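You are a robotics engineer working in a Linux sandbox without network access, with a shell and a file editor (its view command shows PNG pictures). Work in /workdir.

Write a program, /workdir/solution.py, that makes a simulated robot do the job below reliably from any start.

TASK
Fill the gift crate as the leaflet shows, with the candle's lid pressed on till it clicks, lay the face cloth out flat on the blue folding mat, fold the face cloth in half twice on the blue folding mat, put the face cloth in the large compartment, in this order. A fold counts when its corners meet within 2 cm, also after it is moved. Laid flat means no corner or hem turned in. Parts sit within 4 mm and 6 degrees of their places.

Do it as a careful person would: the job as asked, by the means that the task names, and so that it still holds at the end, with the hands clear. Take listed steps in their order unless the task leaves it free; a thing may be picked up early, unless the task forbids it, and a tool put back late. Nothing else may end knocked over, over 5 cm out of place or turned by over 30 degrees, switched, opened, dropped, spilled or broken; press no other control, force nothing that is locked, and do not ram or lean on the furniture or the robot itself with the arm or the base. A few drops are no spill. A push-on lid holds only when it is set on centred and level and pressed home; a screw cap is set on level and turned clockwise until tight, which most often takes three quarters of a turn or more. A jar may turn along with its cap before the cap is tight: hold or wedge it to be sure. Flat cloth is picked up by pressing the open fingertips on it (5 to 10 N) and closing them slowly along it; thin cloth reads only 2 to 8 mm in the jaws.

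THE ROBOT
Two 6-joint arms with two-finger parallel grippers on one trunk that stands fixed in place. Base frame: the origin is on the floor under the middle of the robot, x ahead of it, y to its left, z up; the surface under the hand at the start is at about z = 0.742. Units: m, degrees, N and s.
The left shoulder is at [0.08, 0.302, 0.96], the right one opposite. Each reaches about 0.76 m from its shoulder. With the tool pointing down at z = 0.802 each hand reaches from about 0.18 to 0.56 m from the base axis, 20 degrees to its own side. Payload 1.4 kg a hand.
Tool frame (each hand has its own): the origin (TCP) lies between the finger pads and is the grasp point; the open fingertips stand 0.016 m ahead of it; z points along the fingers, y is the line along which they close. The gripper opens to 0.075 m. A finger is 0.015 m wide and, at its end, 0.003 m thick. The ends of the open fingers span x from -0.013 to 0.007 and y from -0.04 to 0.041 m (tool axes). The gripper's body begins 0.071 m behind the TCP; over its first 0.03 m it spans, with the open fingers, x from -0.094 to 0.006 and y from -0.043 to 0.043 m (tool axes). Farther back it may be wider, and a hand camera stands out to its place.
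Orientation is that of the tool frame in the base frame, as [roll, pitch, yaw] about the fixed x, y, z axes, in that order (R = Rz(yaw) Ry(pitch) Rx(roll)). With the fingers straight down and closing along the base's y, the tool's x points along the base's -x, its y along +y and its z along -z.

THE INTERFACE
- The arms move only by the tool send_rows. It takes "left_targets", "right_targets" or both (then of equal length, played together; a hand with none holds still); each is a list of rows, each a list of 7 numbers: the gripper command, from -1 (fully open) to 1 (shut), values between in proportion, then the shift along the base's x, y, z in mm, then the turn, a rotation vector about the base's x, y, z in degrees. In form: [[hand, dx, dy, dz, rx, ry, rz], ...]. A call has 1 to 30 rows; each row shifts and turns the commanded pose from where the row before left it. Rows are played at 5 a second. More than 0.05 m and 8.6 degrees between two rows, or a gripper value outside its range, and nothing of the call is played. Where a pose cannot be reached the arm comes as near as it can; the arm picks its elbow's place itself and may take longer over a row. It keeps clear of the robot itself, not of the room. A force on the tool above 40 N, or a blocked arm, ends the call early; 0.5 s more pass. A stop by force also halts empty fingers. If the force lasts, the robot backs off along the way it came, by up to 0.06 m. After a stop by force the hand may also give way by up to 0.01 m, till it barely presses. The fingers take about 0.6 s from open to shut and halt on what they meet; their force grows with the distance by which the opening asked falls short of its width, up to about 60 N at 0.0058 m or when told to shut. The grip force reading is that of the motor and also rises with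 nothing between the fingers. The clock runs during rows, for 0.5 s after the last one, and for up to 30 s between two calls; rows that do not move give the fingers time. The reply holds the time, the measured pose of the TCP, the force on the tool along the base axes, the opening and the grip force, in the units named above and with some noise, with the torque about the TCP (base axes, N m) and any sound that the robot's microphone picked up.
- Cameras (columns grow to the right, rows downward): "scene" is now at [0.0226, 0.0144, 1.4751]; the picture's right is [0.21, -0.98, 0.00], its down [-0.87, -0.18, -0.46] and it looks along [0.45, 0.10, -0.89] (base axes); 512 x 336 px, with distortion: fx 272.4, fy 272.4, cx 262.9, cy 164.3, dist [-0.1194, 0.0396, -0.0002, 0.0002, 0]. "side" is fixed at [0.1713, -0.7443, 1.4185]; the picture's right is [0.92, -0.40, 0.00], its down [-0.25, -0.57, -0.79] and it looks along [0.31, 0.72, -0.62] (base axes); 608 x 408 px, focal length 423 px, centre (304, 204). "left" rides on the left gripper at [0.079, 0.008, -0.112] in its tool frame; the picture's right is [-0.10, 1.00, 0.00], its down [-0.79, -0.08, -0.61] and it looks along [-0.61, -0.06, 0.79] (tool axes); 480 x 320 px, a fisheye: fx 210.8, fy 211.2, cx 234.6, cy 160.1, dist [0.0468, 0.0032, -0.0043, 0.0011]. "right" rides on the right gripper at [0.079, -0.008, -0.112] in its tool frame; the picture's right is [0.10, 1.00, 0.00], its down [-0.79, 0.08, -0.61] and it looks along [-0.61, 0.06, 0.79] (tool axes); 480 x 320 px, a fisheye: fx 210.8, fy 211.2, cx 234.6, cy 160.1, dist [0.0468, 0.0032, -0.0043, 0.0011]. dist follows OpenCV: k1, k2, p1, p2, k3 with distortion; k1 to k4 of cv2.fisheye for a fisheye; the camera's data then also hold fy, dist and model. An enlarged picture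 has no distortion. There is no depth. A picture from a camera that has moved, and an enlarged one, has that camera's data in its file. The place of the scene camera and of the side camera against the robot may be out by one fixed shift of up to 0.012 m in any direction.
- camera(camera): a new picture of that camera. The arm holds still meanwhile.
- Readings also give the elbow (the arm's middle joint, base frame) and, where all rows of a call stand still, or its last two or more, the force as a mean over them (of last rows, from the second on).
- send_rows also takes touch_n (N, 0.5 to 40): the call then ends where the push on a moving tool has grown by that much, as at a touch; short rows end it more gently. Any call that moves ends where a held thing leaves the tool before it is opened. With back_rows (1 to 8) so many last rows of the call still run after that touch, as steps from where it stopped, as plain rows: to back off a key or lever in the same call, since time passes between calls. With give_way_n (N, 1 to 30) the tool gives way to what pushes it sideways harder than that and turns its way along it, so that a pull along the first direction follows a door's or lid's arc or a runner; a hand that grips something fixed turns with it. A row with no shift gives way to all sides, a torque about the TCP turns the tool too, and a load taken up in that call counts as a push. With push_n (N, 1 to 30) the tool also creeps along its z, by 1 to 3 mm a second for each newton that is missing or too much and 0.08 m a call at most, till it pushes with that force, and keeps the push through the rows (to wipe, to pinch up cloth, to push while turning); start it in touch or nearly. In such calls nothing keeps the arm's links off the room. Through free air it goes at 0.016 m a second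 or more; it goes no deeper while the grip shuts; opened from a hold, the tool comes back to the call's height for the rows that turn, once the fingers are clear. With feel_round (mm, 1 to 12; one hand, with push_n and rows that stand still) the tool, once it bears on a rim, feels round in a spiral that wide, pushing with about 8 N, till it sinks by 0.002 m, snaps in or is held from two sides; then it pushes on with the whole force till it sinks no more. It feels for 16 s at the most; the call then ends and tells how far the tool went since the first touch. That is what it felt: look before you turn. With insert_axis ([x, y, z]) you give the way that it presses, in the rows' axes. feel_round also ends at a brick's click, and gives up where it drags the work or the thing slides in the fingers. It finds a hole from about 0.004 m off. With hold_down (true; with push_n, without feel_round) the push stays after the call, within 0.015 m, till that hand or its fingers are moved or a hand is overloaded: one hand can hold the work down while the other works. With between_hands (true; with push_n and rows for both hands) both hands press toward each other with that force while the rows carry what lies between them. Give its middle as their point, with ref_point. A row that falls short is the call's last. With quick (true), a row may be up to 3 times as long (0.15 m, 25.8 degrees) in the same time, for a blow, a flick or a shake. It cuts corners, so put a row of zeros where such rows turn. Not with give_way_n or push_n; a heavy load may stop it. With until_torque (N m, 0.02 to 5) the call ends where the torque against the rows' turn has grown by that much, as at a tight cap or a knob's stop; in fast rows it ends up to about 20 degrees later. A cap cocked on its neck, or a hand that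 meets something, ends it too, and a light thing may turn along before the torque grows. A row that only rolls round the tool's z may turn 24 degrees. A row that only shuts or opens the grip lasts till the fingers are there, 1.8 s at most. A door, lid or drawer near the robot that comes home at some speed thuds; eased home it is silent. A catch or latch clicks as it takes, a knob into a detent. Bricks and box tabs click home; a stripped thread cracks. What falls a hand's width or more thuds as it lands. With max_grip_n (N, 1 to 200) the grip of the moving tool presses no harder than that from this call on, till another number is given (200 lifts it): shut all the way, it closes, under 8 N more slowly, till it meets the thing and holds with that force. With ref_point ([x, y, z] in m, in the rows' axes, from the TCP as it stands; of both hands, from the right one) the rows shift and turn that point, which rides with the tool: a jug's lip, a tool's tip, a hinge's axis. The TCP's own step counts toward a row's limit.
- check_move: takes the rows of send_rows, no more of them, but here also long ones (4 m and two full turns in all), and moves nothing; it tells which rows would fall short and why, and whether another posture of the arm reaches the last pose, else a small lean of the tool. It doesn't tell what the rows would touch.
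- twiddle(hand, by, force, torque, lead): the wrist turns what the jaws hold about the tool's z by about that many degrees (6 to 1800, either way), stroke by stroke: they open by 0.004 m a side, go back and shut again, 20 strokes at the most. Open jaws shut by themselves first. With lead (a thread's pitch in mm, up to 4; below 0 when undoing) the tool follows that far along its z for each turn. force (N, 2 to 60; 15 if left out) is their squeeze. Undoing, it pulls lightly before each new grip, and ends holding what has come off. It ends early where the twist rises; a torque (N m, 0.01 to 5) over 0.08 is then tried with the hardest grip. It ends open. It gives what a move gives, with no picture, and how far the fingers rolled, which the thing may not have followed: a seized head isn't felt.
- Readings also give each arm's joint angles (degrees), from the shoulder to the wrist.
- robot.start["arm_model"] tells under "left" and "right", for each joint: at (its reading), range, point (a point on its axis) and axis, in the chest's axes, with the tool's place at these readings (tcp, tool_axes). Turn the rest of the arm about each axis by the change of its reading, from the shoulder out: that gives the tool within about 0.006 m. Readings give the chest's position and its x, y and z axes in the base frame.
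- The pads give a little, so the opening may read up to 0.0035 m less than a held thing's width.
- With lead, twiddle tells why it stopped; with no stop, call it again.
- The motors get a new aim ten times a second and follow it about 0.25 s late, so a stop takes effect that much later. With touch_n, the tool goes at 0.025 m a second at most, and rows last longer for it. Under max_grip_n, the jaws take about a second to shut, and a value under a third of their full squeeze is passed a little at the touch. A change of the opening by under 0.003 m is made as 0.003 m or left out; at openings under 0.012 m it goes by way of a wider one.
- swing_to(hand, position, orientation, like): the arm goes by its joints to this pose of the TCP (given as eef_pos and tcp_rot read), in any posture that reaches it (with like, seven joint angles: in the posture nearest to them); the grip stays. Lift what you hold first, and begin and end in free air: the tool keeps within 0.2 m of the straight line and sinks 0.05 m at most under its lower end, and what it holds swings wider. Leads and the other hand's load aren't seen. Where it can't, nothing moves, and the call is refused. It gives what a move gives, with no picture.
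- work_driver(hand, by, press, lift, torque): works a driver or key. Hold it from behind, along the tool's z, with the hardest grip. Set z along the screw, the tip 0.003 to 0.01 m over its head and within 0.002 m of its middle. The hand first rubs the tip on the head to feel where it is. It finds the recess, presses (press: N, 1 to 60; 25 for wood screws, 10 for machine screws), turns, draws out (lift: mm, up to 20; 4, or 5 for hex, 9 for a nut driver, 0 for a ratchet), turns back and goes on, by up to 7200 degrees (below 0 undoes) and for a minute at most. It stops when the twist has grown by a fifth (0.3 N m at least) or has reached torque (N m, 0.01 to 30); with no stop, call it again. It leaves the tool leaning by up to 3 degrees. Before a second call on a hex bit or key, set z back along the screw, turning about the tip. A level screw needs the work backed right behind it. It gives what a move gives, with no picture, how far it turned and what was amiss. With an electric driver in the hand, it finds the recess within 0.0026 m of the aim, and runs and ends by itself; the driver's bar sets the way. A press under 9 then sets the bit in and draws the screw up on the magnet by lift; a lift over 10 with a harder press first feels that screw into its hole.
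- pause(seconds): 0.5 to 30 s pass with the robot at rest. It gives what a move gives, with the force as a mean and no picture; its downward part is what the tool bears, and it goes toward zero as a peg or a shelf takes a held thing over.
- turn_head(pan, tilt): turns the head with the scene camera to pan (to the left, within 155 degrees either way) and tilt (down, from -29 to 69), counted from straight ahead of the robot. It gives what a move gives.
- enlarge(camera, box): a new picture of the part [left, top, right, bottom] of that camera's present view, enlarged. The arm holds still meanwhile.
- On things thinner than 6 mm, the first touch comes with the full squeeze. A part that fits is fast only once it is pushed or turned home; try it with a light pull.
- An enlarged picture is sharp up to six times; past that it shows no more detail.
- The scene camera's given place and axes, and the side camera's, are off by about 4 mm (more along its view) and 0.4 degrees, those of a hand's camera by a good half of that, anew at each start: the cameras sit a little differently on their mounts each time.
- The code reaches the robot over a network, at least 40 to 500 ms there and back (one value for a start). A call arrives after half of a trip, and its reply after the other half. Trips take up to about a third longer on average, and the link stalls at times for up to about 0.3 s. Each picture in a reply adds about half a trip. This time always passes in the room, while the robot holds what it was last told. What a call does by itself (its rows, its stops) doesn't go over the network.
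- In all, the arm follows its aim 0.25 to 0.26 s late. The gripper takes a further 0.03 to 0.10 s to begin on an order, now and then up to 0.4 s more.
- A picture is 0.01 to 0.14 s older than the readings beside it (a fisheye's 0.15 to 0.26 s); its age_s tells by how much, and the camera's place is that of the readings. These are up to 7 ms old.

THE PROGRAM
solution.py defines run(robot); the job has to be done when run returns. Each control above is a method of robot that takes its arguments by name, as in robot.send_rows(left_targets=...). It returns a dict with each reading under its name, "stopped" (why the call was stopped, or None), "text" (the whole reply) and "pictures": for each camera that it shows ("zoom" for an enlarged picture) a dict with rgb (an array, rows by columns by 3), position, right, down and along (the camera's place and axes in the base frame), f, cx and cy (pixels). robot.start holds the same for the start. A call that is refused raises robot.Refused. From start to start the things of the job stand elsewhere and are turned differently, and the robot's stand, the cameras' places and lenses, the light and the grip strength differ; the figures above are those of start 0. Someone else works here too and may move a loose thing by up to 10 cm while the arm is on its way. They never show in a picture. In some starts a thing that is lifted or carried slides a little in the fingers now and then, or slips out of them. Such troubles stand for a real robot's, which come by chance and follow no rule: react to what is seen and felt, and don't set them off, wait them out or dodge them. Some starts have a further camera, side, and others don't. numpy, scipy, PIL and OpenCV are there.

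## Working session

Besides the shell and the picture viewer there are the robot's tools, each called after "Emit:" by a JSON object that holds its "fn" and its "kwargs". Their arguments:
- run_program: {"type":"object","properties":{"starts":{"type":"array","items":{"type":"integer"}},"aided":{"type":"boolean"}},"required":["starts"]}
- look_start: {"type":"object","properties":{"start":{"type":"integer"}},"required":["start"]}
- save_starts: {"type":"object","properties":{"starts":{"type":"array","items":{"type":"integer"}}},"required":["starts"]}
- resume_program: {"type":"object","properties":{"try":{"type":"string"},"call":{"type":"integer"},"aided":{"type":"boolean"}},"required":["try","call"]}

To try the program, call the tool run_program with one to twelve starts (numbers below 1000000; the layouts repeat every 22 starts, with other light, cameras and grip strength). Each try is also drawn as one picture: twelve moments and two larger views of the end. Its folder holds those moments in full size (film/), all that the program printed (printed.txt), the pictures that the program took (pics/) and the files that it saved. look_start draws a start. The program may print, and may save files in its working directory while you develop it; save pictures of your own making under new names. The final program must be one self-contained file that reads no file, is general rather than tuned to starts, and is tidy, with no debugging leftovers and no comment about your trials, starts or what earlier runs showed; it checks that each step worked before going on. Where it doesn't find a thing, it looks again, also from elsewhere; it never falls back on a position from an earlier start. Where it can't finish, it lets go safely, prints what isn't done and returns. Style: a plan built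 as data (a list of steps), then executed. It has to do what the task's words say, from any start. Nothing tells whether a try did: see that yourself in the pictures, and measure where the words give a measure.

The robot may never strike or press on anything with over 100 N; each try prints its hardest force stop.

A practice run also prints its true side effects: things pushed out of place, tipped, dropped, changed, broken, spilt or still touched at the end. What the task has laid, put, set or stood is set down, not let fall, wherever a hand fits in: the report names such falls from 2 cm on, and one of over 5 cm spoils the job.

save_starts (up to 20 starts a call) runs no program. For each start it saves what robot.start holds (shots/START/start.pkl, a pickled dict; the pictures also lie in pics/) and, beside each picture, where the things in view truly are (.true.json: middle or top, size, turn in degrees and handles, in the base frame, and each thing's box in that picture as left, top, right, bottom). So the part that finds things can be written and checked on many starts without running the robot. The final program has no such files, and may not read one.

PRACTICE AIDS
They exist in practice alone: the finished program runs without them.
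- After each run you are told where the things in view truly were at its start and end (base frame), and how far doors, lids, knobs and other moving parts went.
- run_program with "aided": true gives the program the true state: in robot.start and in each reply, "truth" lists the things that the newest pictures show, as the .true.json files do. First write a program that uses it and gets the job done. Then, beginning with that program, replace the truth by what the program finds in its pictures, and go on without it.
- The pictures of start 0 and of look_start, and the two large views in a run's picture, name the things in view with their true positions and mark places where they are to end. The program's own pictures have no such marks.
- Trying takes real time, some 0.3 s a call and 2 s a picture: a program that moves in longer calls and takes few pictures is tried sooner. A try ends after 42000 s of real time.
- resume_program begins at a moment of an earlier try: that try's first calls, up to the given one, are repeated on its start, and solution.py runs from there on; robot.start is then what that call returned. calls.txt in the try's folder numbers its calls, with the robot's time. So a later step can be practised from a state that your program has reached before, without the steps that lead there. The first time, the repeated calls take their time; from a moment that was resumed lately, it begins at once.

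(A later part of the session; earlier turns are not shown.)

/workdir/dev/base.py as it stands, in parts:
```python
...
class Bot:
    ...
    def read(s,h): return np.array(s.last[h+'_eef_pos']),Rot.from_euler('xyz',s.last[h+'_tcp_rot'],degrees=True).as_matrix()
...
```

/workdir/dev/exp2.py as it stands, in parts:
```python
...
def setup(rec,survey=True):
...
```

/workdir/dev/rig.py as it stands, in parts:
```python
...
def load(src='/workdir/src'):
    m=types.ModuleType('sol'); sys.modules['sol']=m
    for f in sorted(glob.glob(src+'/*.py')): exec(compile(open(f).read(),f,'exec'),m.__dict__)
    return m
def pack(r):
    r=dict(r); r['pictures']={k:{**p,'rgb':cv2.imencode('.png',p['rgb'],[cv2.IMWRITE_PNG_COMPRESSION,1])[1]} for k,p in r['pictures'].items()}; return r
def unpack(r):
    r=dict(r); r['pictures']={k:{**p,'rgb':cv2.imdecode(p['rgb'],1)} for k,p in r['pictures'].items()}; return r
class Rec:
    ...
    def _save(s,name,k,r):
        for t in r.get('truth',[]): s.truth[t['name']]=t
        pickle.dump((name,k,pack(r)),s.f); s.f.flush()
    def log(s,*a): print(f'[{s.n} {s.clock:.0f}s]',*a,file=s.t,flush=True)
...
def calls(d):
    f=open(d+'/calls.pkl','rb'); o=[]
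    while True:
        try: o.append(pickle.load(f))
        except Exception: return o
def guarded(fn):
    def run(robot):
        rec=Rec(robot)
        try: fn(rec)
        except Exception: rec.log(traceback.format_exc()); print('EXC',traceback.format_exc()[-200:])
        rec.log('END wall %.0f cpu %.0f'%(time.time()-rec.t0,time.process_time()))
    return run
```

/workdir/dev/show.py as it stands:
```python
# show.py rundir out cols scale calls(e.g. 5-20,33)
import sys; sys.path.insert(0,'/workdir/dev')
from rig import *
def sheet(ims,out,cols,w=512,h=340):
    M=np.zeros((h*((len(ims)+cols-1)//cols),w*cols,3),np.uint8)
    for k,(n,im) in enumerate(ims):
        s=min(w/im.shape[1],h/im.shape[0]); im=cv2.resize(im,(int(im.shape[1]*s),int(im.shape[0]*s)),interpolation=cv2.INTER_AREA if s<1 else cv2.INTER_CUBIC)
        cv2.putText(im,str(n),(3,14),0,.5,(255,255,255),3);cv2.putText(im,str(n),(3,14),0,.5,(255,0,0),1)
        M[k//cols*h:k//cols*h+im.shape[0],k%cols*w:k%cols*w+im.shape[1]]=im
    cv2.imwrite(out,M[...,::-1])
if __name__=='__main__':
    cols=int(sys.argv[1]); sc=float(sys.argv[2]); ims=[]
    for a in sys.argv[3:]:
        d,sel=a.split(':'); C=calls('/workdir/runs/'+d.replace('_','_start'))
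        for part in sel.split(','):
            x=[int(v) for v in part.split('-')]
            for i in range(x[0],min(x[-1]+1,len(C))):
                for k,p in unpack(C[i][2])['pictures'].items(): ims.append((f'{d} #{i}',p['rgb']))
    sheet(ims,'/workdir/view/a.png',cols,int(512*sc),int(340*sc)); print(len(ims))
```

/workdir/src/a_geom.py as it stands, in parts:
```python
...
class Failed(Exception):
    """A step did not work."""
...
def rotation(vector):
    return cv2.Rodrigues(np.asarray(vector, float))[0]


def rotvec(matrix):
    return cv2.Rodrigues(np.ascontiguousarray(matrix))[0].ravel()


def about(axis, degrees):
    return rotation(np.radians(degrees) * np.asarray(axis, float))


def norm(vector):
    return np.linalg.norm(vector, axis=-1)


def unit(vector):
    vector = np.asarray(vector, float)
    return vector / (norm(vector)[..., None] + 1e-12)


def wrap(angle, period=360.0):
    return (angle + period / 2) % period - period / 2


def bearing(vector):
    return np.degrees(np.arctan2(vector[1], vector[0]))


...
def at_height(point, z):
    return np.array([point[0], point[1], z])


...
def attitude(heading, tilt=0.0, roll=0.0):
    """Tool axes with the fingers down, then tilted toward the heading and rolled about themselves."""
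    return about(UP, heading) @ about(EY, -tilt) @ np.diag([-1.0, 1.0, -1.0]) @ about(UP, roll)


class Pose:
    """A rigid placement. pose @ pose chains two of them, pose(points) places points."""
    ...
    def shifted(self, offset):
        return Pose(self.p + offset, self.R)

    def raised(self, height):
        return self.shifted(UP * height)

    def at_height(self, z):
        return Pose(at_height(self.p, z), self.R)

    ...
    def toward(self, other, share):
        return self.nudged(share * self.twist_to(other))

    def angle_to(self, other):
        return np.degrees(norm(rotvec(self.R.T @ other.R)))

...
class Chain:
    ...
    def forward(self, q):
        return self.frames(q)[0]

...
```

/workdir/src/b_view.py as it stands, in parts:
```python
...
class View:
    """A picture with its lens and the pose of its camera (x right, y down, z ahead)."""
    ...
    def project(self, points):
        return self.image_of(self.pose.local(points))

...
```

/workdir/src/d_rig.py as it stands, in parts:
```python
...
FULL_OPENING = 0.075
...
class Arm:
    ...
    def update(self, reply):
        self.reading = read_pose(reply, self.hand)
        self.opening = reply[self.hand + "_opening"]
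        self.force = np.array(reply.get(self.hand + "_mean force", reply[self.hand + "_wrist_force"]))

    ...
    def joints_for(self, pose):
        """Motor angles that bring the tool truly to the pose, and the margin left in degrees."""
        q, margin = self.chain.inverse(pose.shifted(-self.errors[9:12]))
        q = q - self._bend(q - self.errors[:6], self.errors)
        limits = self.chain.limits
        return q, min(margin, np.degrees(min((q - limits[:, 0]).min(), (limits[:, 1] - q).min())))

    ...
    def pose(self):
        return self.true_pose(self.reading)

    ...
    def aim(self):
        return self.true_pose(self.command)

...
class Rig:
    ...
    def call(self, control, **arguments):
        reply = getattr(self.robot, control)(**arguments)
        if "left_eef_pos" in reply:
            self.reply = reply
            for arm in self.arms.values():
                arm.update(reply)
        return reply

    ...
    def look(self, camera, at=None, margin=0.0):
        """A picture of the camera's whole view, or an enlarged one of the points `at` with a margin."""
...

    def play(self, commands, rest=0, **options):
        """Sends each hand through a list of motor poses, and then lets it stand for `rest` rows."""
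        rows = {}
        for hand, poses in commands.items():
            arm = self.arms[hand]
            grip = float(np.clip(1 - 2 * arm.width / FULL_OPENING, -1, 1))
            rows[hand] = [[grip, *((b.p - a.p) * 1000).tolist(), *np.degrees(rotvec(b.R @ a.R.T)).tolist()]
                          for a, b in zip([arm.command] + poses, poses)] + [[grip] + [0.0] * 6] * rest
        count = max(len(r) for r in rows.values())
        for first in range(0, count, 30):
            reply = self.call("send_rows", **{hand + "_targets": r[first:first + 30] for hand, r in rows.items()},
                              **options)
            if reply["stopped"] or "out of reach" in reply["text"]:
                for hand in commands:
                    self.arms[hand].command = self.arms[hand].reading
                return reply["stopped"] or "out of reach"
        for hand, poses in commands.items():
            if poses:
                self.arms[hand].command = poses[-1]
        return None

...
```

View /workdir/view/a.png

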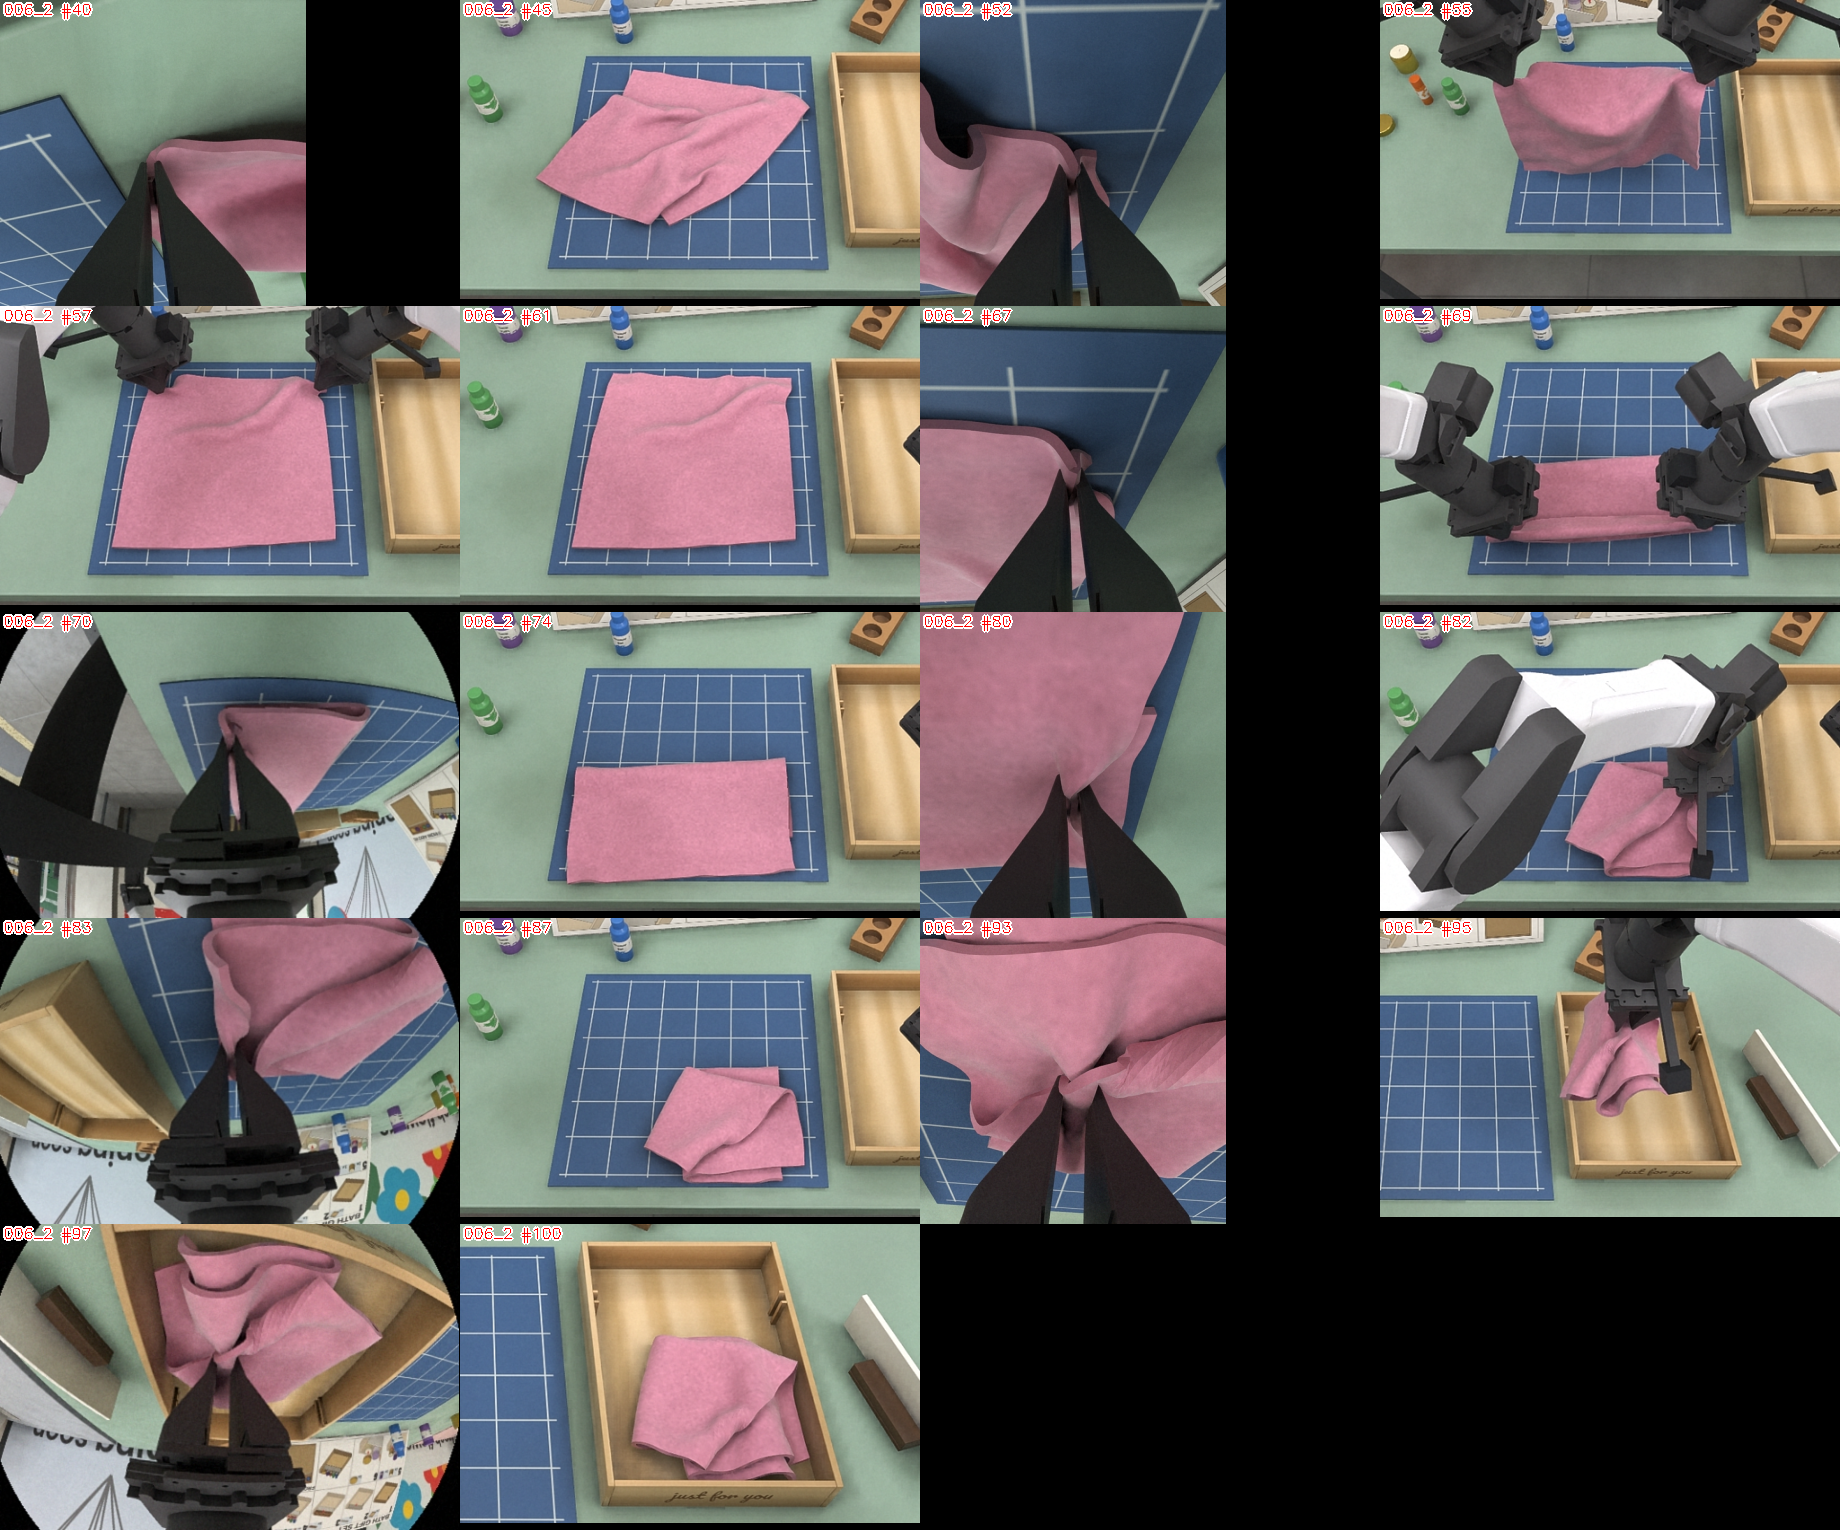

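View /workdir/start0/pics/000_scene.png

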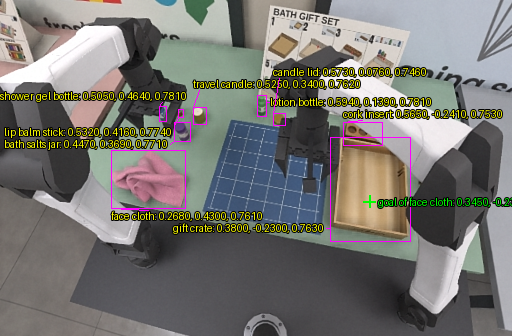

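```bash
cd /workdir && python3 dev/show.py 6 .62 006_18:34-88 006_7:34-75 006_12:50-100 && for s in 18 7 12 6; do echo == $s; grep -v innov runs/006_start$s/log.txt | grep -v pressed | cut -c1-150; done; tail -5 runs/006_start2/calls.txt; sed -n 58,64p runs/006_start2/calls.txt | cut -c1-200
```

```text
42
== 18
[34 26s] CLOTH start [[-71, 363, 1], [-160, 321, 1], [-150, 167, 3], [-10, 344, 2]] 0.8 0.33 0.0749 0.0749
[36 32s]   ! send_rows None ["left hand out of reach, approached as far as the arm can: row 5 (row 5: the arm would meet the robot's body; short by 0.
[37 33s]   ! send_rows None ["left hand out of reach, approached as far as the arm can: row 1 (row 1: the arm would meet the robot's body; short by 0.
[39 35s]   ! send_rows None ["left hand out of reach, approached as far as the arm can: row 1 (row 1: the arm would meet the robot's body; short by 0.
[40 36s]   ! send_rows None ["left hand out of reach, approached as far as the arm can: row 1 (row 1: the arm would meet the robot's body; short by 0.
[41 39s] left shut 0.0 [ 0.35 -0.03  0.77]
[43 40s]   ! send_rows None ["left hand out of reach, approached as far as the arm can: row 1 (row 1: the arm would meet the robot's body; short by 0.
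[47 44s] CLOTH dragged [[-71, 363, 1], [-160, 321, 1], [-150, 167, 3], [-10, 344, 2]] 0.8 0.33 0.0301 0.0749
[51 56s] left shut 0.0042 [-1.7  -0.07  7.03]
[51 56s] right shut 0.0028 [-0.98 -2.41  7.61]
[55 60s] CLOTH hang [[-55, 142, 62], [-98, -110, 47], [-100, -129, 287], [-92, 104, 281]] 1.045 0.16 0.0038 0.0028
[55 60s] [-2.   -0.33 -1.09] [ 0.02  0.08 -0.79]
[57 65s] CLOTH laid [[-127, 168, 3], [-146, -109, 4], [101, -130, 10], [108, 109, 2]] 0.769 0.87 0.0038 0.0028
[61 70s] CLOTH flat [[-127, 168, 3], [-146, -109, 4], [101, -129, 11], [138, 117, 4]] 0.771 0.89 0.0301 0.0297
[65 84s] left shut 0.0049 [-3.23  0.8   5.95]
[65 84s] right shut 0.0084 [-2.21 -1.32  6.71]
[68 89s] CLOTH over [[-108, 165, 2], [-128, -112, 3], [-124, -105, 27], [-109, 158, 13]] 0.786 0.4 0.0049 0.0084
[73 95s] CLOTH fold1 [[-110, 163, 3], [-128, -112, 3], [-124, -108, 18], [-103, 163, 22]] 0.769 0.44 0.0297 0.0304
[78 110s] left shut 0.0077 [-2.06  0.55  5.08]
[81 114s] CLOTH over2 [[-115, -56, 32], [-126, -101, 3], [-206, -71, 3], [-162, -57, 56]] 0.798 0.28 0.0077 0.0304
[86 120s] CLOTH fold2 [[-127, -106, 22], [-125, -100, 3], [-205, -71, 2], [-173, -123, 1]] 0.779 0.34 0.0297 0.0304
[92 132s] right shut 0.0091 [-0.39  0.51  5.31]
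[95 136s] CLOTH carry [[-62, -244, 201], [-48, -308, 92], [-142, -236, 189], [-104, -266, 167]] 0.962 0.18 0.0297 0.0091
[100 144s] CLOTH end [[-67, -379, 21], [-35, -346, 7], [-128, -349, 31], [-104, -388, 7]] 0.78 0.32 0.0297 0.0297
[100 144s] END wall 1316 cpu 2
== 7
[34 37s] CLOTH start [[-81, 381, 1], [-162, 325, 1], [-153, 173, 1], [-10, 346, 2]] 0.799 0.33 0.075 0.075
[39 56s] left shut 0.0063 [-1.09  0.61  8.08]
[45 72s] CLOTH dragged [[-91, 153, 3], [-93, 42, 4], [53, -157, 3], [75, 104, 4]] 0.778 0.51 0.0303 0.075
[50 86s] left shut 0.0044 [-3.14  1.96  9.48]
[50 86s] right shut 0.0031 [ 0.22 -0.53  6.68]
[54 91s] CLOTH hang [[-81, 175, 168], [-149, -41, 82], [-106, -128, 270], [-92, 118, 173]] 1.044 0.24 0.0043 0.0031
[54 91s] [ 1.15 -0.58 -0.06] [ 0.15 -0.34 -1.04]
[56 97s] CLOTH laid [[1, 206, 1], [-105, -50, 4], [94, -136, 3], [5, 121, 3]] 0.769 0.65 0.0043 0.0031
[60 104s] CLOTH flat [[-2, 207, 1], [-105, -50, 4], [90, -139, 4], [4, 121, 3]] 0.763 0.68 0.0303 0.0299
[65 122s] left shut 0.0027 [-0.61  0.85  6.41]
[65 122s] right shut 0.0 [-0.72 -0.6   5.23]
[68 126s] CLOTH over [[-7, 250, 1], [-113, 82, 4], [54, -116, 25], [-8, 121, 3]] 0.782 0.57 0.0022 0.0
[73 139s] CLOTH fold1 [[-9, 249, 1], [-113, 82, 4], [62, -117, 10], [-8, 121, 3]] 0.782 0.57 0.0303 0.0299
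[77 150s] left shut 0.0031 [-1.62  0.2   7.11]
[80 154s] CLOTH over2 [[24, 91, 37], [-115, 85, 4], [64, -122, 6], [-3, 119, 21]] 0.803 0.4 0.0031 0.0299
[85 161s] CLOTH fold2 [[9, 99, 28], [-115, 85, 4], [65, -115, 12], [-2, 130, 13]] 0.805 0.41 0.0299 0.0299
[88 170s] right shut 0.0088 [-1.93 -1.02  9.3 ]
[91 177s] CLOTH carry [[-125, -258, 51], [-39, -168, 47], [-7, -178, 9], [-69, -177, 184]] 0.966 0.2 0.0299 0.0073
[96 191s] CLOTH end [[-128, -256, 7], [-16, -208, 45], [7, -199, 60], [-19, -280, 67]] 0.811 0.28 0.0299 0.0303
[96 191s] END wall 1875 cpu 3
== 12
[34 30s] CLOTH start [[-25, 364, 3], [-103, 303, 1], [-72, 150, 3], [48, 342, 3]] 0.798 0.33 0.0749 0.0749
[40 45s] left shut 0.0033 [-3.15  2.53 11.34]
[46 55s] CLOTH dragged [[-45, 183, 3], [-75, 72, 4], [62, -159, 3], [113, 100, 5]] 0.78 0.53 0.0304 0.0749
[51 71s] left shut 0.0073 [1.35 0.97 8.1 ]
[51 71s] right shut 0.0059 [-0.55 -0.66  7.74]
[55 76s] CLOTH hang [[-80, 152, 43], [-86, -114, 43], [-98, -124, 294], [-98, 120, 293]] 1.046 0.18 0.004 0.0056
[55 76s] [-0.06  0.16 -0.59] [ 0.29  0.13 -0.68]
[57 82s] CLOTH laid [[-142, 154, 3], [-143, -124, 4], [101, -126, 16], [101, 122, 15]] 0.771 0.87 0.004 0.0056
[61 88s] CLOTH flat [[-143, 154, 3], [-143, -124, 4], [116, -126, 19], [129, 119, 7]] 0.771 0.89 0.0297 0.0297
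[66 103s] left shut 0.0059 [-4.84  2.26  6.34]
[66 103s] right shut 0.0066 [-4.57 -1.47  7.34]
[69 108s] CLOTH over [[-134, 150, 3], [-127, -127, 3], [-135, -122, 25], [-136, 148, 19]] 0.778 0.46 0.004 0.0059
[74 114s] CLOTH fold1 [[-135, 151, 3], [-129, -127, 3], [-182, -118, 7], [-168, 155, 6]] 0.761 0.56 0.0297 0.03
[77 121s] left shut 0.0089 [-1.6   0.06  7.93]
[80 126s] CLOTH over2 [[-172, 13, 18], [-131, -121, 3], [-184, -110, 6], [-158, -133, 29]] 0.788 0.32 0.0086 0.03
[85 133s] CLOTH fold2 [[-173, 16, 15], [-131, -119, 3], [-184, -110, 7], [-159, -137, 5]] 0.785 0.34 0.0297 0.03
[91 145s] right shut 0.0059 [-1.03  0.75  7.74]
[94 150s] CLOTH carry [[-110, -212, 120], [-66, -88, 3], [-152, -175, 23], [-89, -277, 162]] 0.959 0.28 0.0297 0.0056
[99 158s] CLOTH end [[-122, -282, 16], [-26, -82, 4], [-166, -204, 42], [-84, -388, 8]] 0.796 0.47 0.0297 0.0304
[99 158s] END wall 1427 cpu 3
== 6
[34 22s] CLOTH start [[-69, 336, 1], [-160, 304, 1], [-171, 157, 1], [-11, 313, 2]] 0.8 0.31 0.075 0.075
[41 45s] left shut 0.0034 [-0.91  0.15  5.09]
[47 59s] CLOTH dragged [[-60, 175, 3], [-83, 32, 4], [27, -161, 3], [74, 86, 5]] 0.779 0.5 0.0304 0.075
[52 68s]   ! send_rows stopped in row 3 (left hand): the held thing left the tool; the commanded pose is now the measured one []
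[52 68s] left shut 0.0211 [-1.67  1.22  8.69]
[52 68s] right shut 0.0203 [-2.73 -1.85  6.71]
[56 72s] CLOTH hang [[-103, 170, 181], [-148, 34, 100], [-24, 31, 110], [-89, 114, 263]] 1.054 0.17 0.0067 0.0
[56 72s] [ 0.15  0.14 -1.17] [0.76 0.32 0.21]
[58 76s] CLOTH laid [[18, 208, 2], [-108, 15, 3], [-22, 72, 3], [118, 119, 2]] 0.785 0.37 0.0065 0.0
[62 82s] CLOTH flat [[17, 213, 2], [-109, 15, 3], [-22, 71, 3], [133, 113, 4]] 0.784 0.39 0.0295 0.03
[62 82s] Traceback (most recent call last):
  File "/workdir/dev/rig.py", line 38, in run
    try: fn(rec)
         ~~^^^^^
  File "/workdir/dev/exp2.py", line 88, in run
    E=edge(c[3],c[2],cen); pinch(g,rec,E,W)
  File "/workdir/dev/exp2.py", line 79, in edge
    return {'left':tipdown(L,at_height(cl-.015*e+IN*n,MAT_Z),bearing(-e),25),'right':tipdown(R,at_height(cr+.015*e+IN*n,MAT_Z),bearing(e),25)}
                   ~~~~~~~^^^^^^^^^^^^^^^^^^^^^^^^^^^^^^^^^^^^^^^^^^^^^^^^^^
  File "/workdir/dev/exp2.py", line 43, in tipdown
    raise Failed('reach %s'%p)
sol.Failed: reach [0.5907 0.203  0.742 ]

[62 82s] END wall 720 cpu 2
96 149.6 s send_rows
97 149.8 s camera
98 151.1 s send_rows
99 153.9 s send_rows
100 154.2 s enlarge
58 74.7 s send_rows
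59 75.9 s send_rows
60 78.6 s send_rows
61 78.9 s enlarge
62 81.7 s send_rows
63 83.3 s send_rows
64 84.6 s send_rows
```

View /workdir/view/a.png

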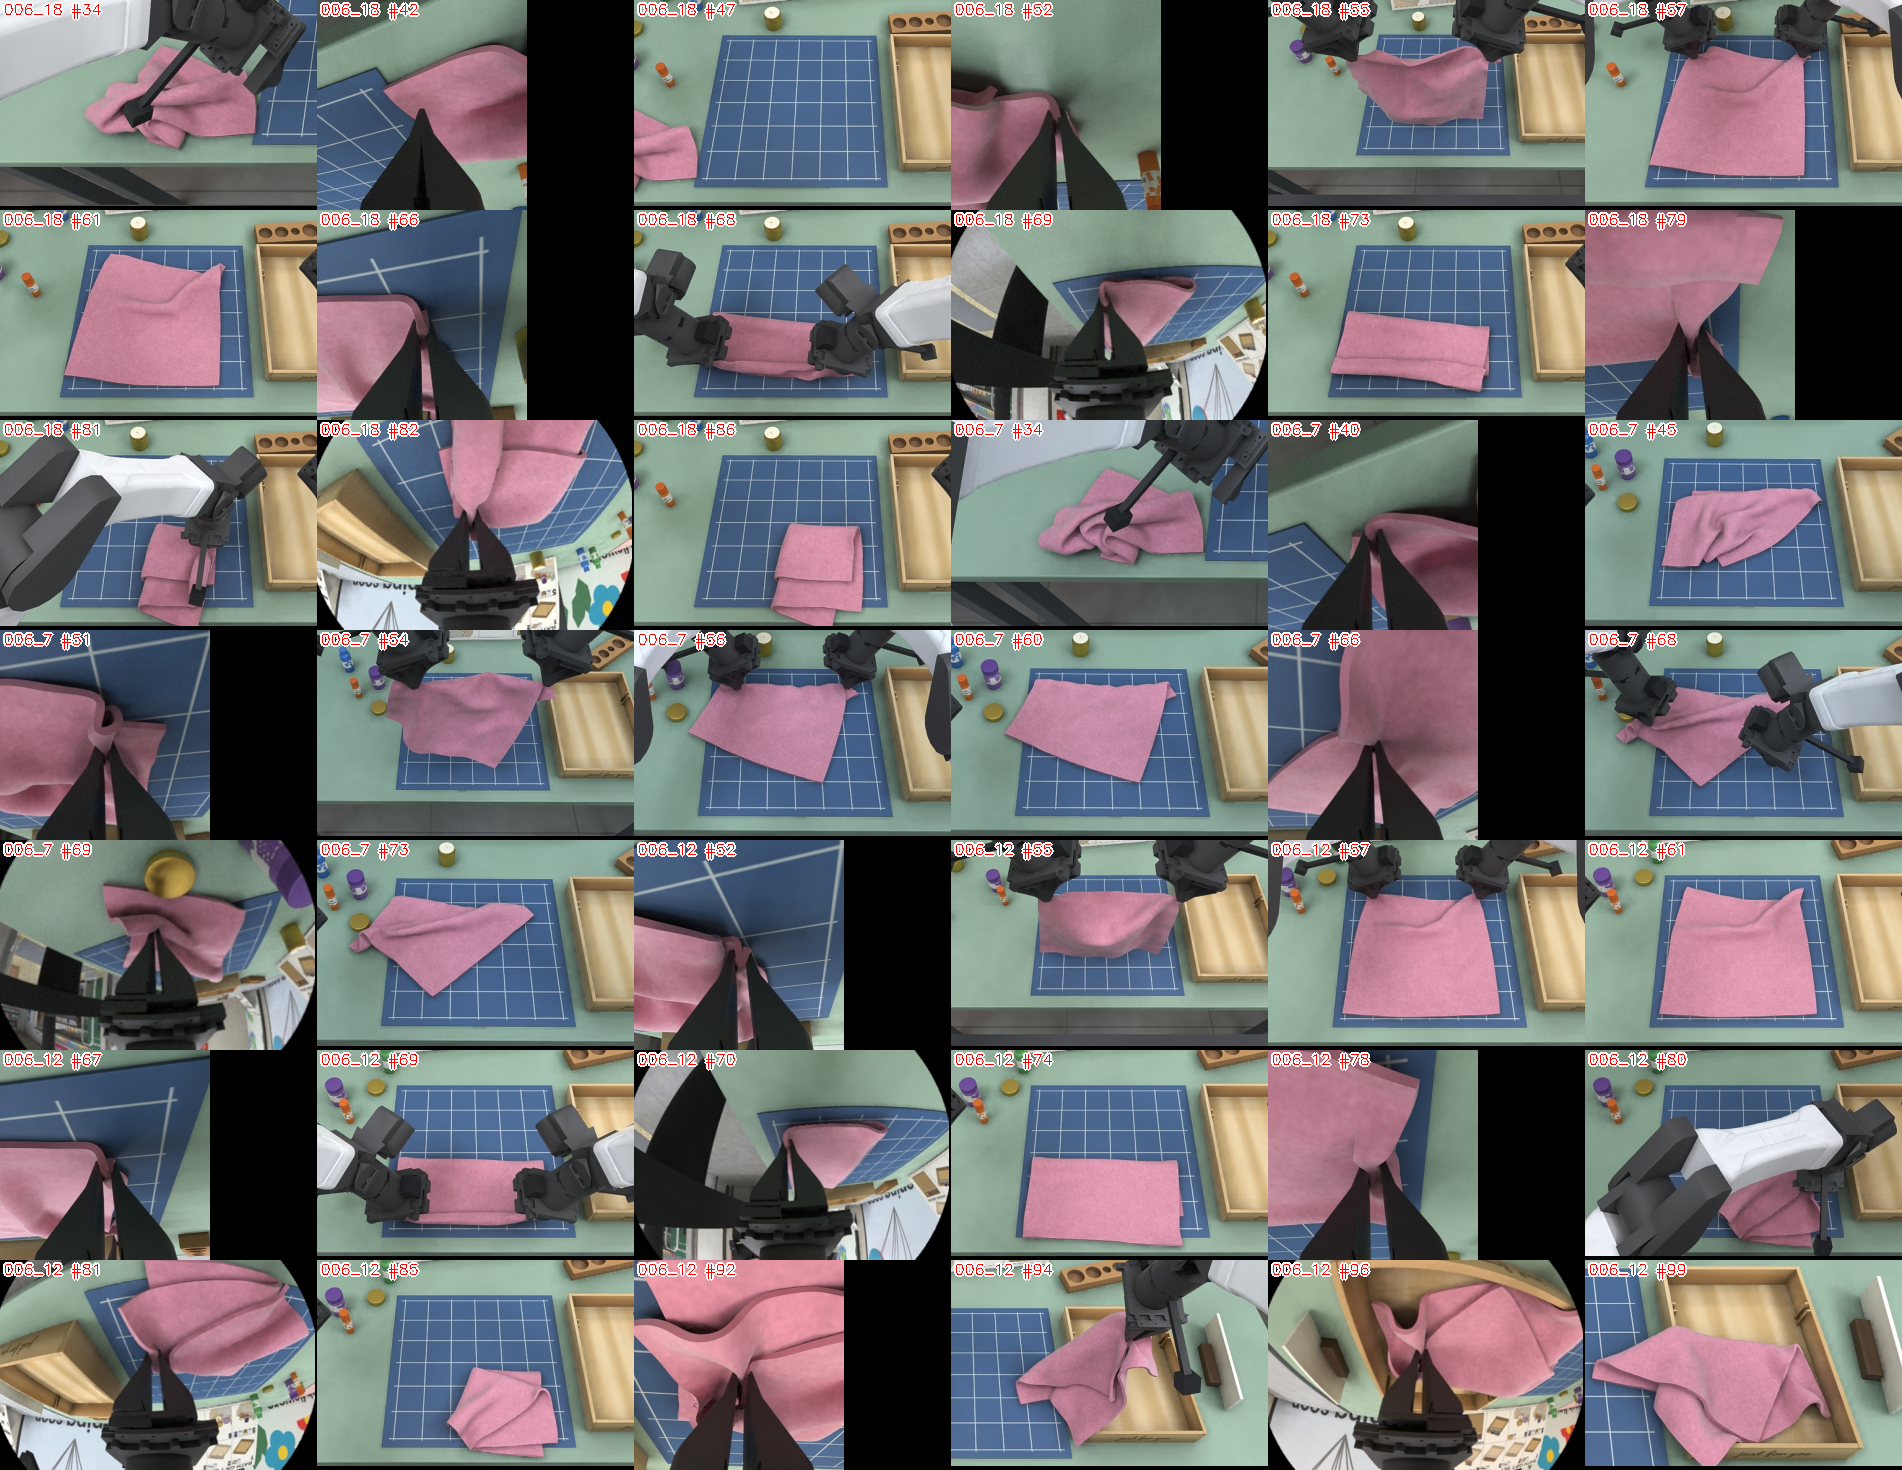

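```bash
cd /workdir && python3 - <<'E'
import re
s=open('src/d_rig.py').read()
old=s[s.index('    def play(self'):]
new='''    def play(self, commands, rest=0, widths=None, **options):
        """Sends each hand through a list of motor poses, its jaws going evenly to `widths`, then rests some rows."""
        rows = {}
        for hand, poses in commands.items():
            arm = self.arms[hand]
            ramp = np.linspace(arm.width, (widths or {}).get(hand, arm.width), len(poses) + 1)[1:]
            arm.width = (widths or {}).get(hand, arm.width)
            grips = np.clip(1 - 2 * np.r_[ramp, [arm.width] * rest] / FULL_OPENING, -1, 1)
            steps = [np.r_[(b.p - a.p) * 1000, np.degrees(rotvec(b.R @ a.R.T))]
                     for a, b in zip([arm.command] + poses, poses)] + [np.zeros(6)] * rest
            rows[hand] = np.c_[grips, steps].tolist()
        count = max(len(r) for r in rows.values())
        for first in range(0, count, 30):
            reply = self.call("send_rows", **{hand + "_targets": r[first:first + 30] for hand, r in rows.items()},
                              **options)
            if reply["stopped"] or "out of reach" in reply["text"]:
                for hand in commands:
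                    self.arms[hand].command = self.arms[hand].reading
                return reply["stopped"] or "out of reach"
        for hand, poses in commands.items():
            if poses:
                self.arms[hand].command = poses[-1]
        return None

    def move(self, paths, speed=0.22, rest=0, rows=1, **options):
        """Moves the hands together through their lists of true poses; returns why it stopped early, if it did."""
        paths = {hand: [self.arms[hand].aim] + (path if isinstance(path, list) else [path])
                 for hand, path in paths.items()}
        commands = {hand: [] for hand in paths}
        for leg in range(1, max(len(path) for path in paths.values())):
            ends = {hand: (path[min(leg - 1, len(path) - 1)], path[min(leg, len(path) - 1)])
                    for hand, path in paths.items()}
            count = int(np.ceil(max(max(norm(b.p - a.p) / (0.2 * speed), a.angle_to(b) / 7.8, rows)
                                    for a, b in ends.values())))
            for hand, (a, b) in ends.items():
                arm = self.arms[hand]
                commands[hand] += [arm.chain.forward(arm.joints_for(a.toward(b, i / count))[0])
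                                   for i in range(1, count + 1)]
        return self.play(commands, rest, **options)

    def grip(self, widths, rows=1, **options):
        return self.play({hand: [] for hand in widths}, rows, widths, **options)
'''
open('src/d_rig.py','w').write(s.replace(old,new))
s=open('dev/rig.py').read()
s+='''
class Replay:
    """stands in for Rec, answering from a recording"""
    def __init__(s,d):
        s.C=calls(d); s.n=0; s.truth={}; s.start=s._get(); s.Refused=RuntimeError; s.clock=0
    def _get(s):
        r=unpack(s.C[s.n][2])
        for t in r.get('truth',[]): s.truth[t['name']]=t
        return r
    def log(s,*a): pass
    def __getattr__(s,name):
        if name.startswith('__'): raise AttributeError(name)
        def f(**k):
            s.n+=1; assert s.C[s.n][0]==name,(s.n,name,s.C[s.n][0]); return s._get()
        return f
def checkpoint(rec,g,extra,name=None):
    r=g.robot; g.robot=None
    pickle.dump((g,extra,rec.truth,rec.n),open(name or 'state_%d.pkl'%rec.n,'wb')); g.robot=r; rec.log('CHECKPOINT',rec.n)
def restore(rec):
    """finds the checkpoint whose readings match robot.start"""
    best=None
    for f in glob.glob('/workdir/runs/*/state_*.pkl'):
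        d=os.path.dirname(f); n=int(f.split('_')[-1][:-4])
        try: t=[float(l.split()[1]) for l in open(d+'/calls.txt') if l.split()[0]==str(n)][0]
        except Exception: continue
        if d.split('start')[-1]!=os.getcwd().split('start')[-1]: continue
        e=abs(t-rec.start['clock'])
        if best is None or e<best[0]: best=(e,f)
    g,extra,truth,n=pickle.load(open(best[1],'rb')); g.robot=rec; rec.n=n; rec.truth={**truth,**rec.truth}; rec.log('restored',best)
    return g,extra
'''
s=s.replace("pickle.dump((name,k,pack(r)),s.f)","pickle.dump((name,k,{**pack(r),'n':s.n}),s.f)")
open('dev/rig.py','w').write(s)
s=open('dev/show.py').read()
s=s.replace("""            for i in range(x[0],min(x[-1]+1,len(C))):
                for k,p in unpack(C[i][2])['pictures'].items(): ims.append((f'{d} #{i}',p['rgb']))""","""            for j,c in enumerate(C):
                i=c[2].get('n',j)
                if x[0]<=i<=x[-1]:
                    for k,p in unpack(c[2])['pictures'].items(): ims.append((f'{d} #{i}',p['rgb']))""")
s=s.replace("d,sel=a.split(':')","d,sel=(a+':1-9999').split(':')[:2]")
open('dev/show.py','w').write(s)
E
cat > dev/mkstate.py <<'E'
import sys; sys.path.insert(0,'/workdir/dev')
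from exp2 import *
for s,n in((2,60),(15,None)):
    d='/workdir/runs/006_start%d'%s
    if n is None: n=[int(l[1:].split()[0]) for l in open(d+'/log.txt') if 'CLOTH flat' in l][0]-1
    rec=Replay(d); g,mat=setup(rec)
    while rec.n<n:
        name,k,_=rec.C[rec.n+1]; r=g.call(name,**k)
        for h,a in g.arms.items():
            for row in k.get(h+'_targets',[]):
                a.command=Pose(a.command.p+np.array(row[1:4])/1000,rotation(np.radians(row[4:]))@a.command.R); a.width=(1-row[0])/2*.075
    print(s,n,[(a.command.p-a.reading.p) for a in g.arms.values()])
    g.side=View(rec.start['pictures']['side'])
    checkpoint(rec,g,mat,d+'/state_%d.pkl'%n)
E
python3 dev/mkstate.py
cat > dev/cl.py <<'E'
from rig import *
S=load(); globals().update({k:v for k,v in S.__dict__.items() if not k.startswith('__')})
TIP=np.array([.004,0,.0145])
class Lab:
    def __init__(s,rec):
        s.rec=rec; s.log=rec.log; s.g,s.mat=restore(rec); s.A=s.g.arms
    def see(s,tag,P=None,m=.18):
        s.g.look('scene',s.mat.p if P is None else P,m); return s.say(tag)
    def say(s,tag):
        t=s.rec.truth['face cloth']; c=np.array(t['own_corners'])
        s.log('CLOTH',tag,((c-s.mat.p)*1000).round().astype(int).tolist(),t['top_z'],t['lies_open'],[a.opening for a in s.A.values()]); return c
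    def hand(s,h,tag=None,m=.06):
        s.g.look(h,s.A[h].pose(TIP),m)
        if tag: return s.say(tag)
    def side(s,P,hw=70):
        v=s.g.side; u=np.clip(v.project(np.array(P,float)),[hw,hw*.67],v.size-[hw,hw*.67])
        s.rec.enlarge(camera='side',box=[int(x) for x in(u[0]-hw,u[1]-hw*.67,u[0]+hw,u[1]+hw*.67)])
    def tip(s,h,p,n,lean=0,tilt0=20,zs=(-.005,.03)):
        """jaws close along n; the fingers lean toward n by lean"""
        a=s.A[h]; rad=bearing(p-a.chain.base); hd=rad+wrap(bearing(n)+90-rad,180)
        for tilt in list(range(tilt0,50,5))+list(range(tilt0,-20,-5)):
            R=about(np.cross(n,UP),lean)@attitude(hd,tilt); P=Pose(p-R@TIP,R)
            if min(a.joints_for(P.raised(z))[1] for z in zs)>2: return P
        raise Failed('reach %s'%p)
    def nip(s,spots,bite=.035,gap=.008,stack=.004,force=8,pin=1.,tilt=20,rows=6,peek=False):
        g=s.g; W=bite+gap; lean=np.degrees(np.arcsin(stack/W))
        T={h:s.tip(h,at_height(E+n*(bite-W/2),MAT_Z+stack/2),n,lean,tilt) for h,(E,n) in spots.items()}
        for h in T: s.A[h].width=W
        g.move({h:[P.raised(.06),P.raised(.02)] for h,P in T.items()})
        g.move({h:P for h,P in T.items()},speed=.06,rest=2)
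        for _ in range(3):
            need={h:force-s.A[h].force[2] for h in T}
            if max(abs(x) for x in need.values())<2.5: break
            g.move({h:s.A[h].aim.raised(-np.clip(need[h]/1800,-.003,.006)) for h in T},rest=2)
        for h in T: a=s.A[h]; s.log(h,'pressed',((a.pose.p-T[h].p)*1000).round(1),a.force)
        h0=list(T)[0]
        if peek: s.hand(h0)
        end={h:s.A[h].aim.shifted(pin*spots[h][1]*(W/2-stack)) for h in T}
        if peek: g.move({h:s.A[h].aim.toward(end[h],.5) for h in T},rows=rows//2,widths={h:W/2 for h in T}); s.hand(h0); rows-=rows//2
        if g.move(end,rows=rows,widths={h:0 for h in T},rest=1): g.grip({h:0 for h in T})
        for h in T: a=s.A[h]; s.log(h,'shut',a.opening,a.force,'tip in from edge',round(1000*(a.pose(TIP)-spots[h][0])@spots[h][1],1),'z',round(1000*(a.pose(TIP)[2]-MAT_Z),1))
        return s.hand(h0,'nipped')
    def away(s,hs=HANDS):
        s.g.move({h:[s.A[h].aim.raised(.05),Pose([.36,s.mat.p[1]+.3*SIDE[h],.90],attitude(-45*SIDE[h],15))] for h in hs})
    def save(s):
        s.g.call('pause',seconds=.5); checkpoint(s.rec,s.g,s.mat)
def experiment(fn):
    return guarded(lambda rec:fn(Lab(rec)))
def flat(v): return at_height(v,0)
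def fold1(b,bite=.035,short=.04,lean=20,inset=.02,peek=False,H=.10):
    g=b.g; c=b.see('flat'); far={'left':c[3],'right':c[2]}
    e=unit(flat(c[3]-c[2])); n=np.cross(UP,e)
    E={h:(far[h]-SIDE[h]*e*inset,n) for h in HANDS}
    c=b.nip(E,bite,tilt=25,peek=peek)
    e=unit(flat(c[0]-c[1])); n2=np.cross(UP,e); near={'left':c[0],'right':c[1]}; P={}
    for h in HANDS:
        p=b.A[h].pose(TIP); q=at_height(near[h]-SIDE[h]*e*inset-short*n2,MAT_Z)
        P[h]=[b.tip(h,p+(q-p)*t+UP*z,n2,-lean*t,25,(0,)) for t,z in((.04,.3*H),(.22,.78*H),(.5,H),(.78,.75*H),(.97,.3*H),(1,.012))]
    g.move(P,speed=.12); b.hand('left','over',.1)
    g.grip({h:.025 for h in HANDS}); b.hand('left','open',.1)
    g.move({h:b.A[h].aim.shifted(.025*n2+.02*UP) for h in HANDS},speed=.08); b.away(); return b.see('fold1')
E
cat > dev/x.py <<'E'
from cl import *
@experiment
def run(b):
    fold1(b,peek=True); b.save()
E
cat > solution.py <<'E'
import sys; sys.path.insert(0,'/workdir/dev')
from x import run
E
```

```text
2 60 [array([-0.0034,  0.0017, -0.0011]), array([-0.0019, -0.0012,  0.0014])]
15 60 [array([-0.0028,  0.0022,  0.0011]), array([-0.0027, -0.0026,  0.0011])]
```

Emit:
{"fn": "resume_program", "kwargs": {"try": "006_start2", "call": 60, "aided": true}}

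```text
start 2: the program ran to its end; ended at 79 s after 1 calls; force stops 0; side effects: none; picture: runs/007_start2/film.png
truly, at the start (base frame, m): crate divider middle [0.449, -0.425, 0.771], turned 16.0 degrees; cork insert middle [0.763, -0.239, 0.753], turned -32.0 degrees; shower gel bottle middle [0.683, 0.18, 0.781], turned -94.0 degrees; lotion bottle middle [0.539, 0.352, 0.781], turned -173.0 degrees; lip balm stick middle [0.556, 0.415, 0.774], turned 67.0 degrees; bath salts jar middle [0.701, 0.359, 0.771], turned -90.0 degrees; travel candle middle [0.635, 0.474, 0.762], turned -21.0 degrees; candle lid middle [0.501, 0.478, 0.746], turned -23.0 degrees; face cloth middle [0.382, 0.375, 0.761], its own corners [[0.411, 0.445, 0.748], [0.327, 0.389, 0.743], [0.354, 0.234, 0.745], [0.475, 0.428, 0.744]], 33% lying open; blue folding mat top [0.48, 0.065, 0.742], turned -90.0 degrees; large compartment top [0.445, -0.23, 0.745], turned -90.0 degrees; gift crate middle [0.48, -0.23, 0.763], turned -90.0 degrees
truly, at the end (base frame, m): crate divider middle [0.449, -0.425, 0.771], turned 16.0 degrees; cork insert middle [0.763, -0.239, 0.753], turned -32.0 degrees; shower gel bottle middle [0.683, 0.18, 0.781], turned -94.0 degrees; lotion bottle middle [0.539, 0.352, 0.781], turned -173.0 degrees; lip balm stick middle [0.556, 0.415, 0.774], turned 67.0 degrees; bath salts jar middle [0.701, 0.359, 0.771], turned -90.0 degrees; travel candle middle [0.635, 0.474, 0.762], turned -21.0 degrees; candle lid middle [0.501, 0.478, 0.746], turned -23.0 degrees; face cloth middle [0.484, 0.067, 0.746], its own corners [[0.348, 0.209, 0.745], [0.359, -0.067, 0.746], [0.61, -0.073, 0.746], [0.619, 0.189, 0.746]], 94% lying open;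 blue folding mat top [0.48, 0.065, 0.742], turned -90.0 degrees; large compartment top [0.445, -0.23, 0.745], turned -90.0 degrees; gift crate middle [0.48, -0.23, 0.763], turned -90.0 degrees; divider holder middle [0.449, -0.425, 0.748], turned 16.0 degrees
EXC ots.items()}
         ~~~~~^^^^^^^^^^^^^^^^^^^^^^^^^^^^^^^^^^^^^^^^^^^^^^^^^^^^^^^
  File "/workdir/dev/cl.py", line 24, in tip
    raise Failed('reach %s'%p)
sol.Failed: reach [0.6048 0.1695 0.744 ]
```

```bash
cd /workdir; d=$(ls -td runs/* | head -1); echo $d; cat $d/log.txt | cut -c1-200; tail -3 $d/calls.txt
```

```text
runs/007_start2
[60 79s] restored (0.0, '/workdir/runs/006_start2/state_60.pkl')
[61 79s] CLOTH flat [[-132, 144, 3], [-121, -132, 4], [130, -138, 4], [139, 124, 4]] 0.765 0.94 [0.03, 0.0297]
[61 79s] Traceback (most recent call last):
  File "/workdir/dev/rig.py", line 38, in run
    try: fn(rec)
         ~~^^^^^
  File "/workdir/dev/cl.py", line 48, in <lambda>
    return guarded(lambda rec:fn(Lab(rec)))
                              ~~^^^^^^^^^^
  File "/workdir/dev/x.py", line 4, in run
    fold1(b,peek=True); b.save()
    ~~~~~^^^^^^^^^^^^^
  File "/workdir/dev/cl.py", line 54, in fold1
    c=b.nip(E,bite,tilt=25,peek=peek)
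  File "/workdir/dev/cl.py", line 27, in nip
    T={h:s.tip(h,at_height(E+n*(bite-W/2),MAT_Z+stack/2),n,lean,tilt) for h,(E,n) in spots.items()}
         ~~~~~^^^^^^^^^^^^^^^^^^^^^^^^^^^^^^^^^^^^^^^^^^^^^^^^^^^^^^^
  File "/workdir/dev/cl.py", line 24, in tip
    raise Failed('reach %s'%p)
sol.Failed: reach [0.6048 0.1695 0.744 ]

[61 79s] END wall 2 cpu 1
59 75.9 s send_rows
60 78.6 s send_rows
61 78.9 s enlarge
```

```bash
cd /workdir && python3 - <<'E'
s=open('dev/cl.py').read()
s=s[:s.index('def fold1')]
s+='''def fold1(b,bite=.04,short=.028,lean=0,head=40,peek=False,H=.10):
    g=b.g; c=b.see('flat'); far={'left':c[3],'right':c[2]}
    e=unit(flat(c[3]-c[2])); n=np.cross(UP,e)
    N={h:about(UP,SIDE[h]*(90-head))@n for h in HANDS}
    c=b.nip({h:(far[h],N[h]) for h in HANDS},bite,gap=.004,tilt=25,peek=peek)
    e=unit(flat(c[0]-c[1])); n2=np.cross(UP,e); near={'left':c[0],'right':c[1]}; P={}
    for h in HANDS:
        p=b.A[h].pose(TIP); q=at_height(near[h]-SIDE[h]*e*.026-short*n2,MAT_Z)
        P[h]=[b.tip(h,p+(q-p)*t+UP*z,N[h],-lean*t,35,(0,)) for t,z in((.04,.3*H),(.22,.78*H),(.5,H),(.78,.75*H),(.97,.3*H),(1,.016))]
    g.move(P,speed=.14); b.hand('left','over',.1)
    g.grip({h:.03 for h in HANDS}); b.hand('left','open',.1)
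    g.move({h:b.A[h].aim.shifted(.02*n2+.02*UP) for h in HANDS},speed=.08); b.away(); return b.see('fold1')
'''
open('dev/cl.py','w').write(s)
import json,glob
print(sorted(tuple(round(x,3) for x in t['top'][:2]) for i in range(22) for t in (lambda j:j if isinstance(j,list) else j.get('things',j))(json.load(open(glob.glob(f'shots/{i}/pics/*scene*.true.json')[0]))) if t['name']=='blue folding mat'))
E
```

```text
[(0.38, -0.085), (0.38, 0.065), (0.38, 0.115), (0.43, -0.035), (0.43, -0.035), (0.43, 0.065), (0.43, 0.065), (0.43, 0.065), (0.43, 0.115), (0.43, 0.115), (0.43, 0.115), (0.43, 0.115), (0.48, -0.085), (0.48, -0.085), (0.48, -0.035), (0.48, -0.035), (0.48, -0.035), (0.48, -0.035), (0.48, 0.015), (0.48, 0.065), (0.48, 0.065), (0.53, -0.085)]
```

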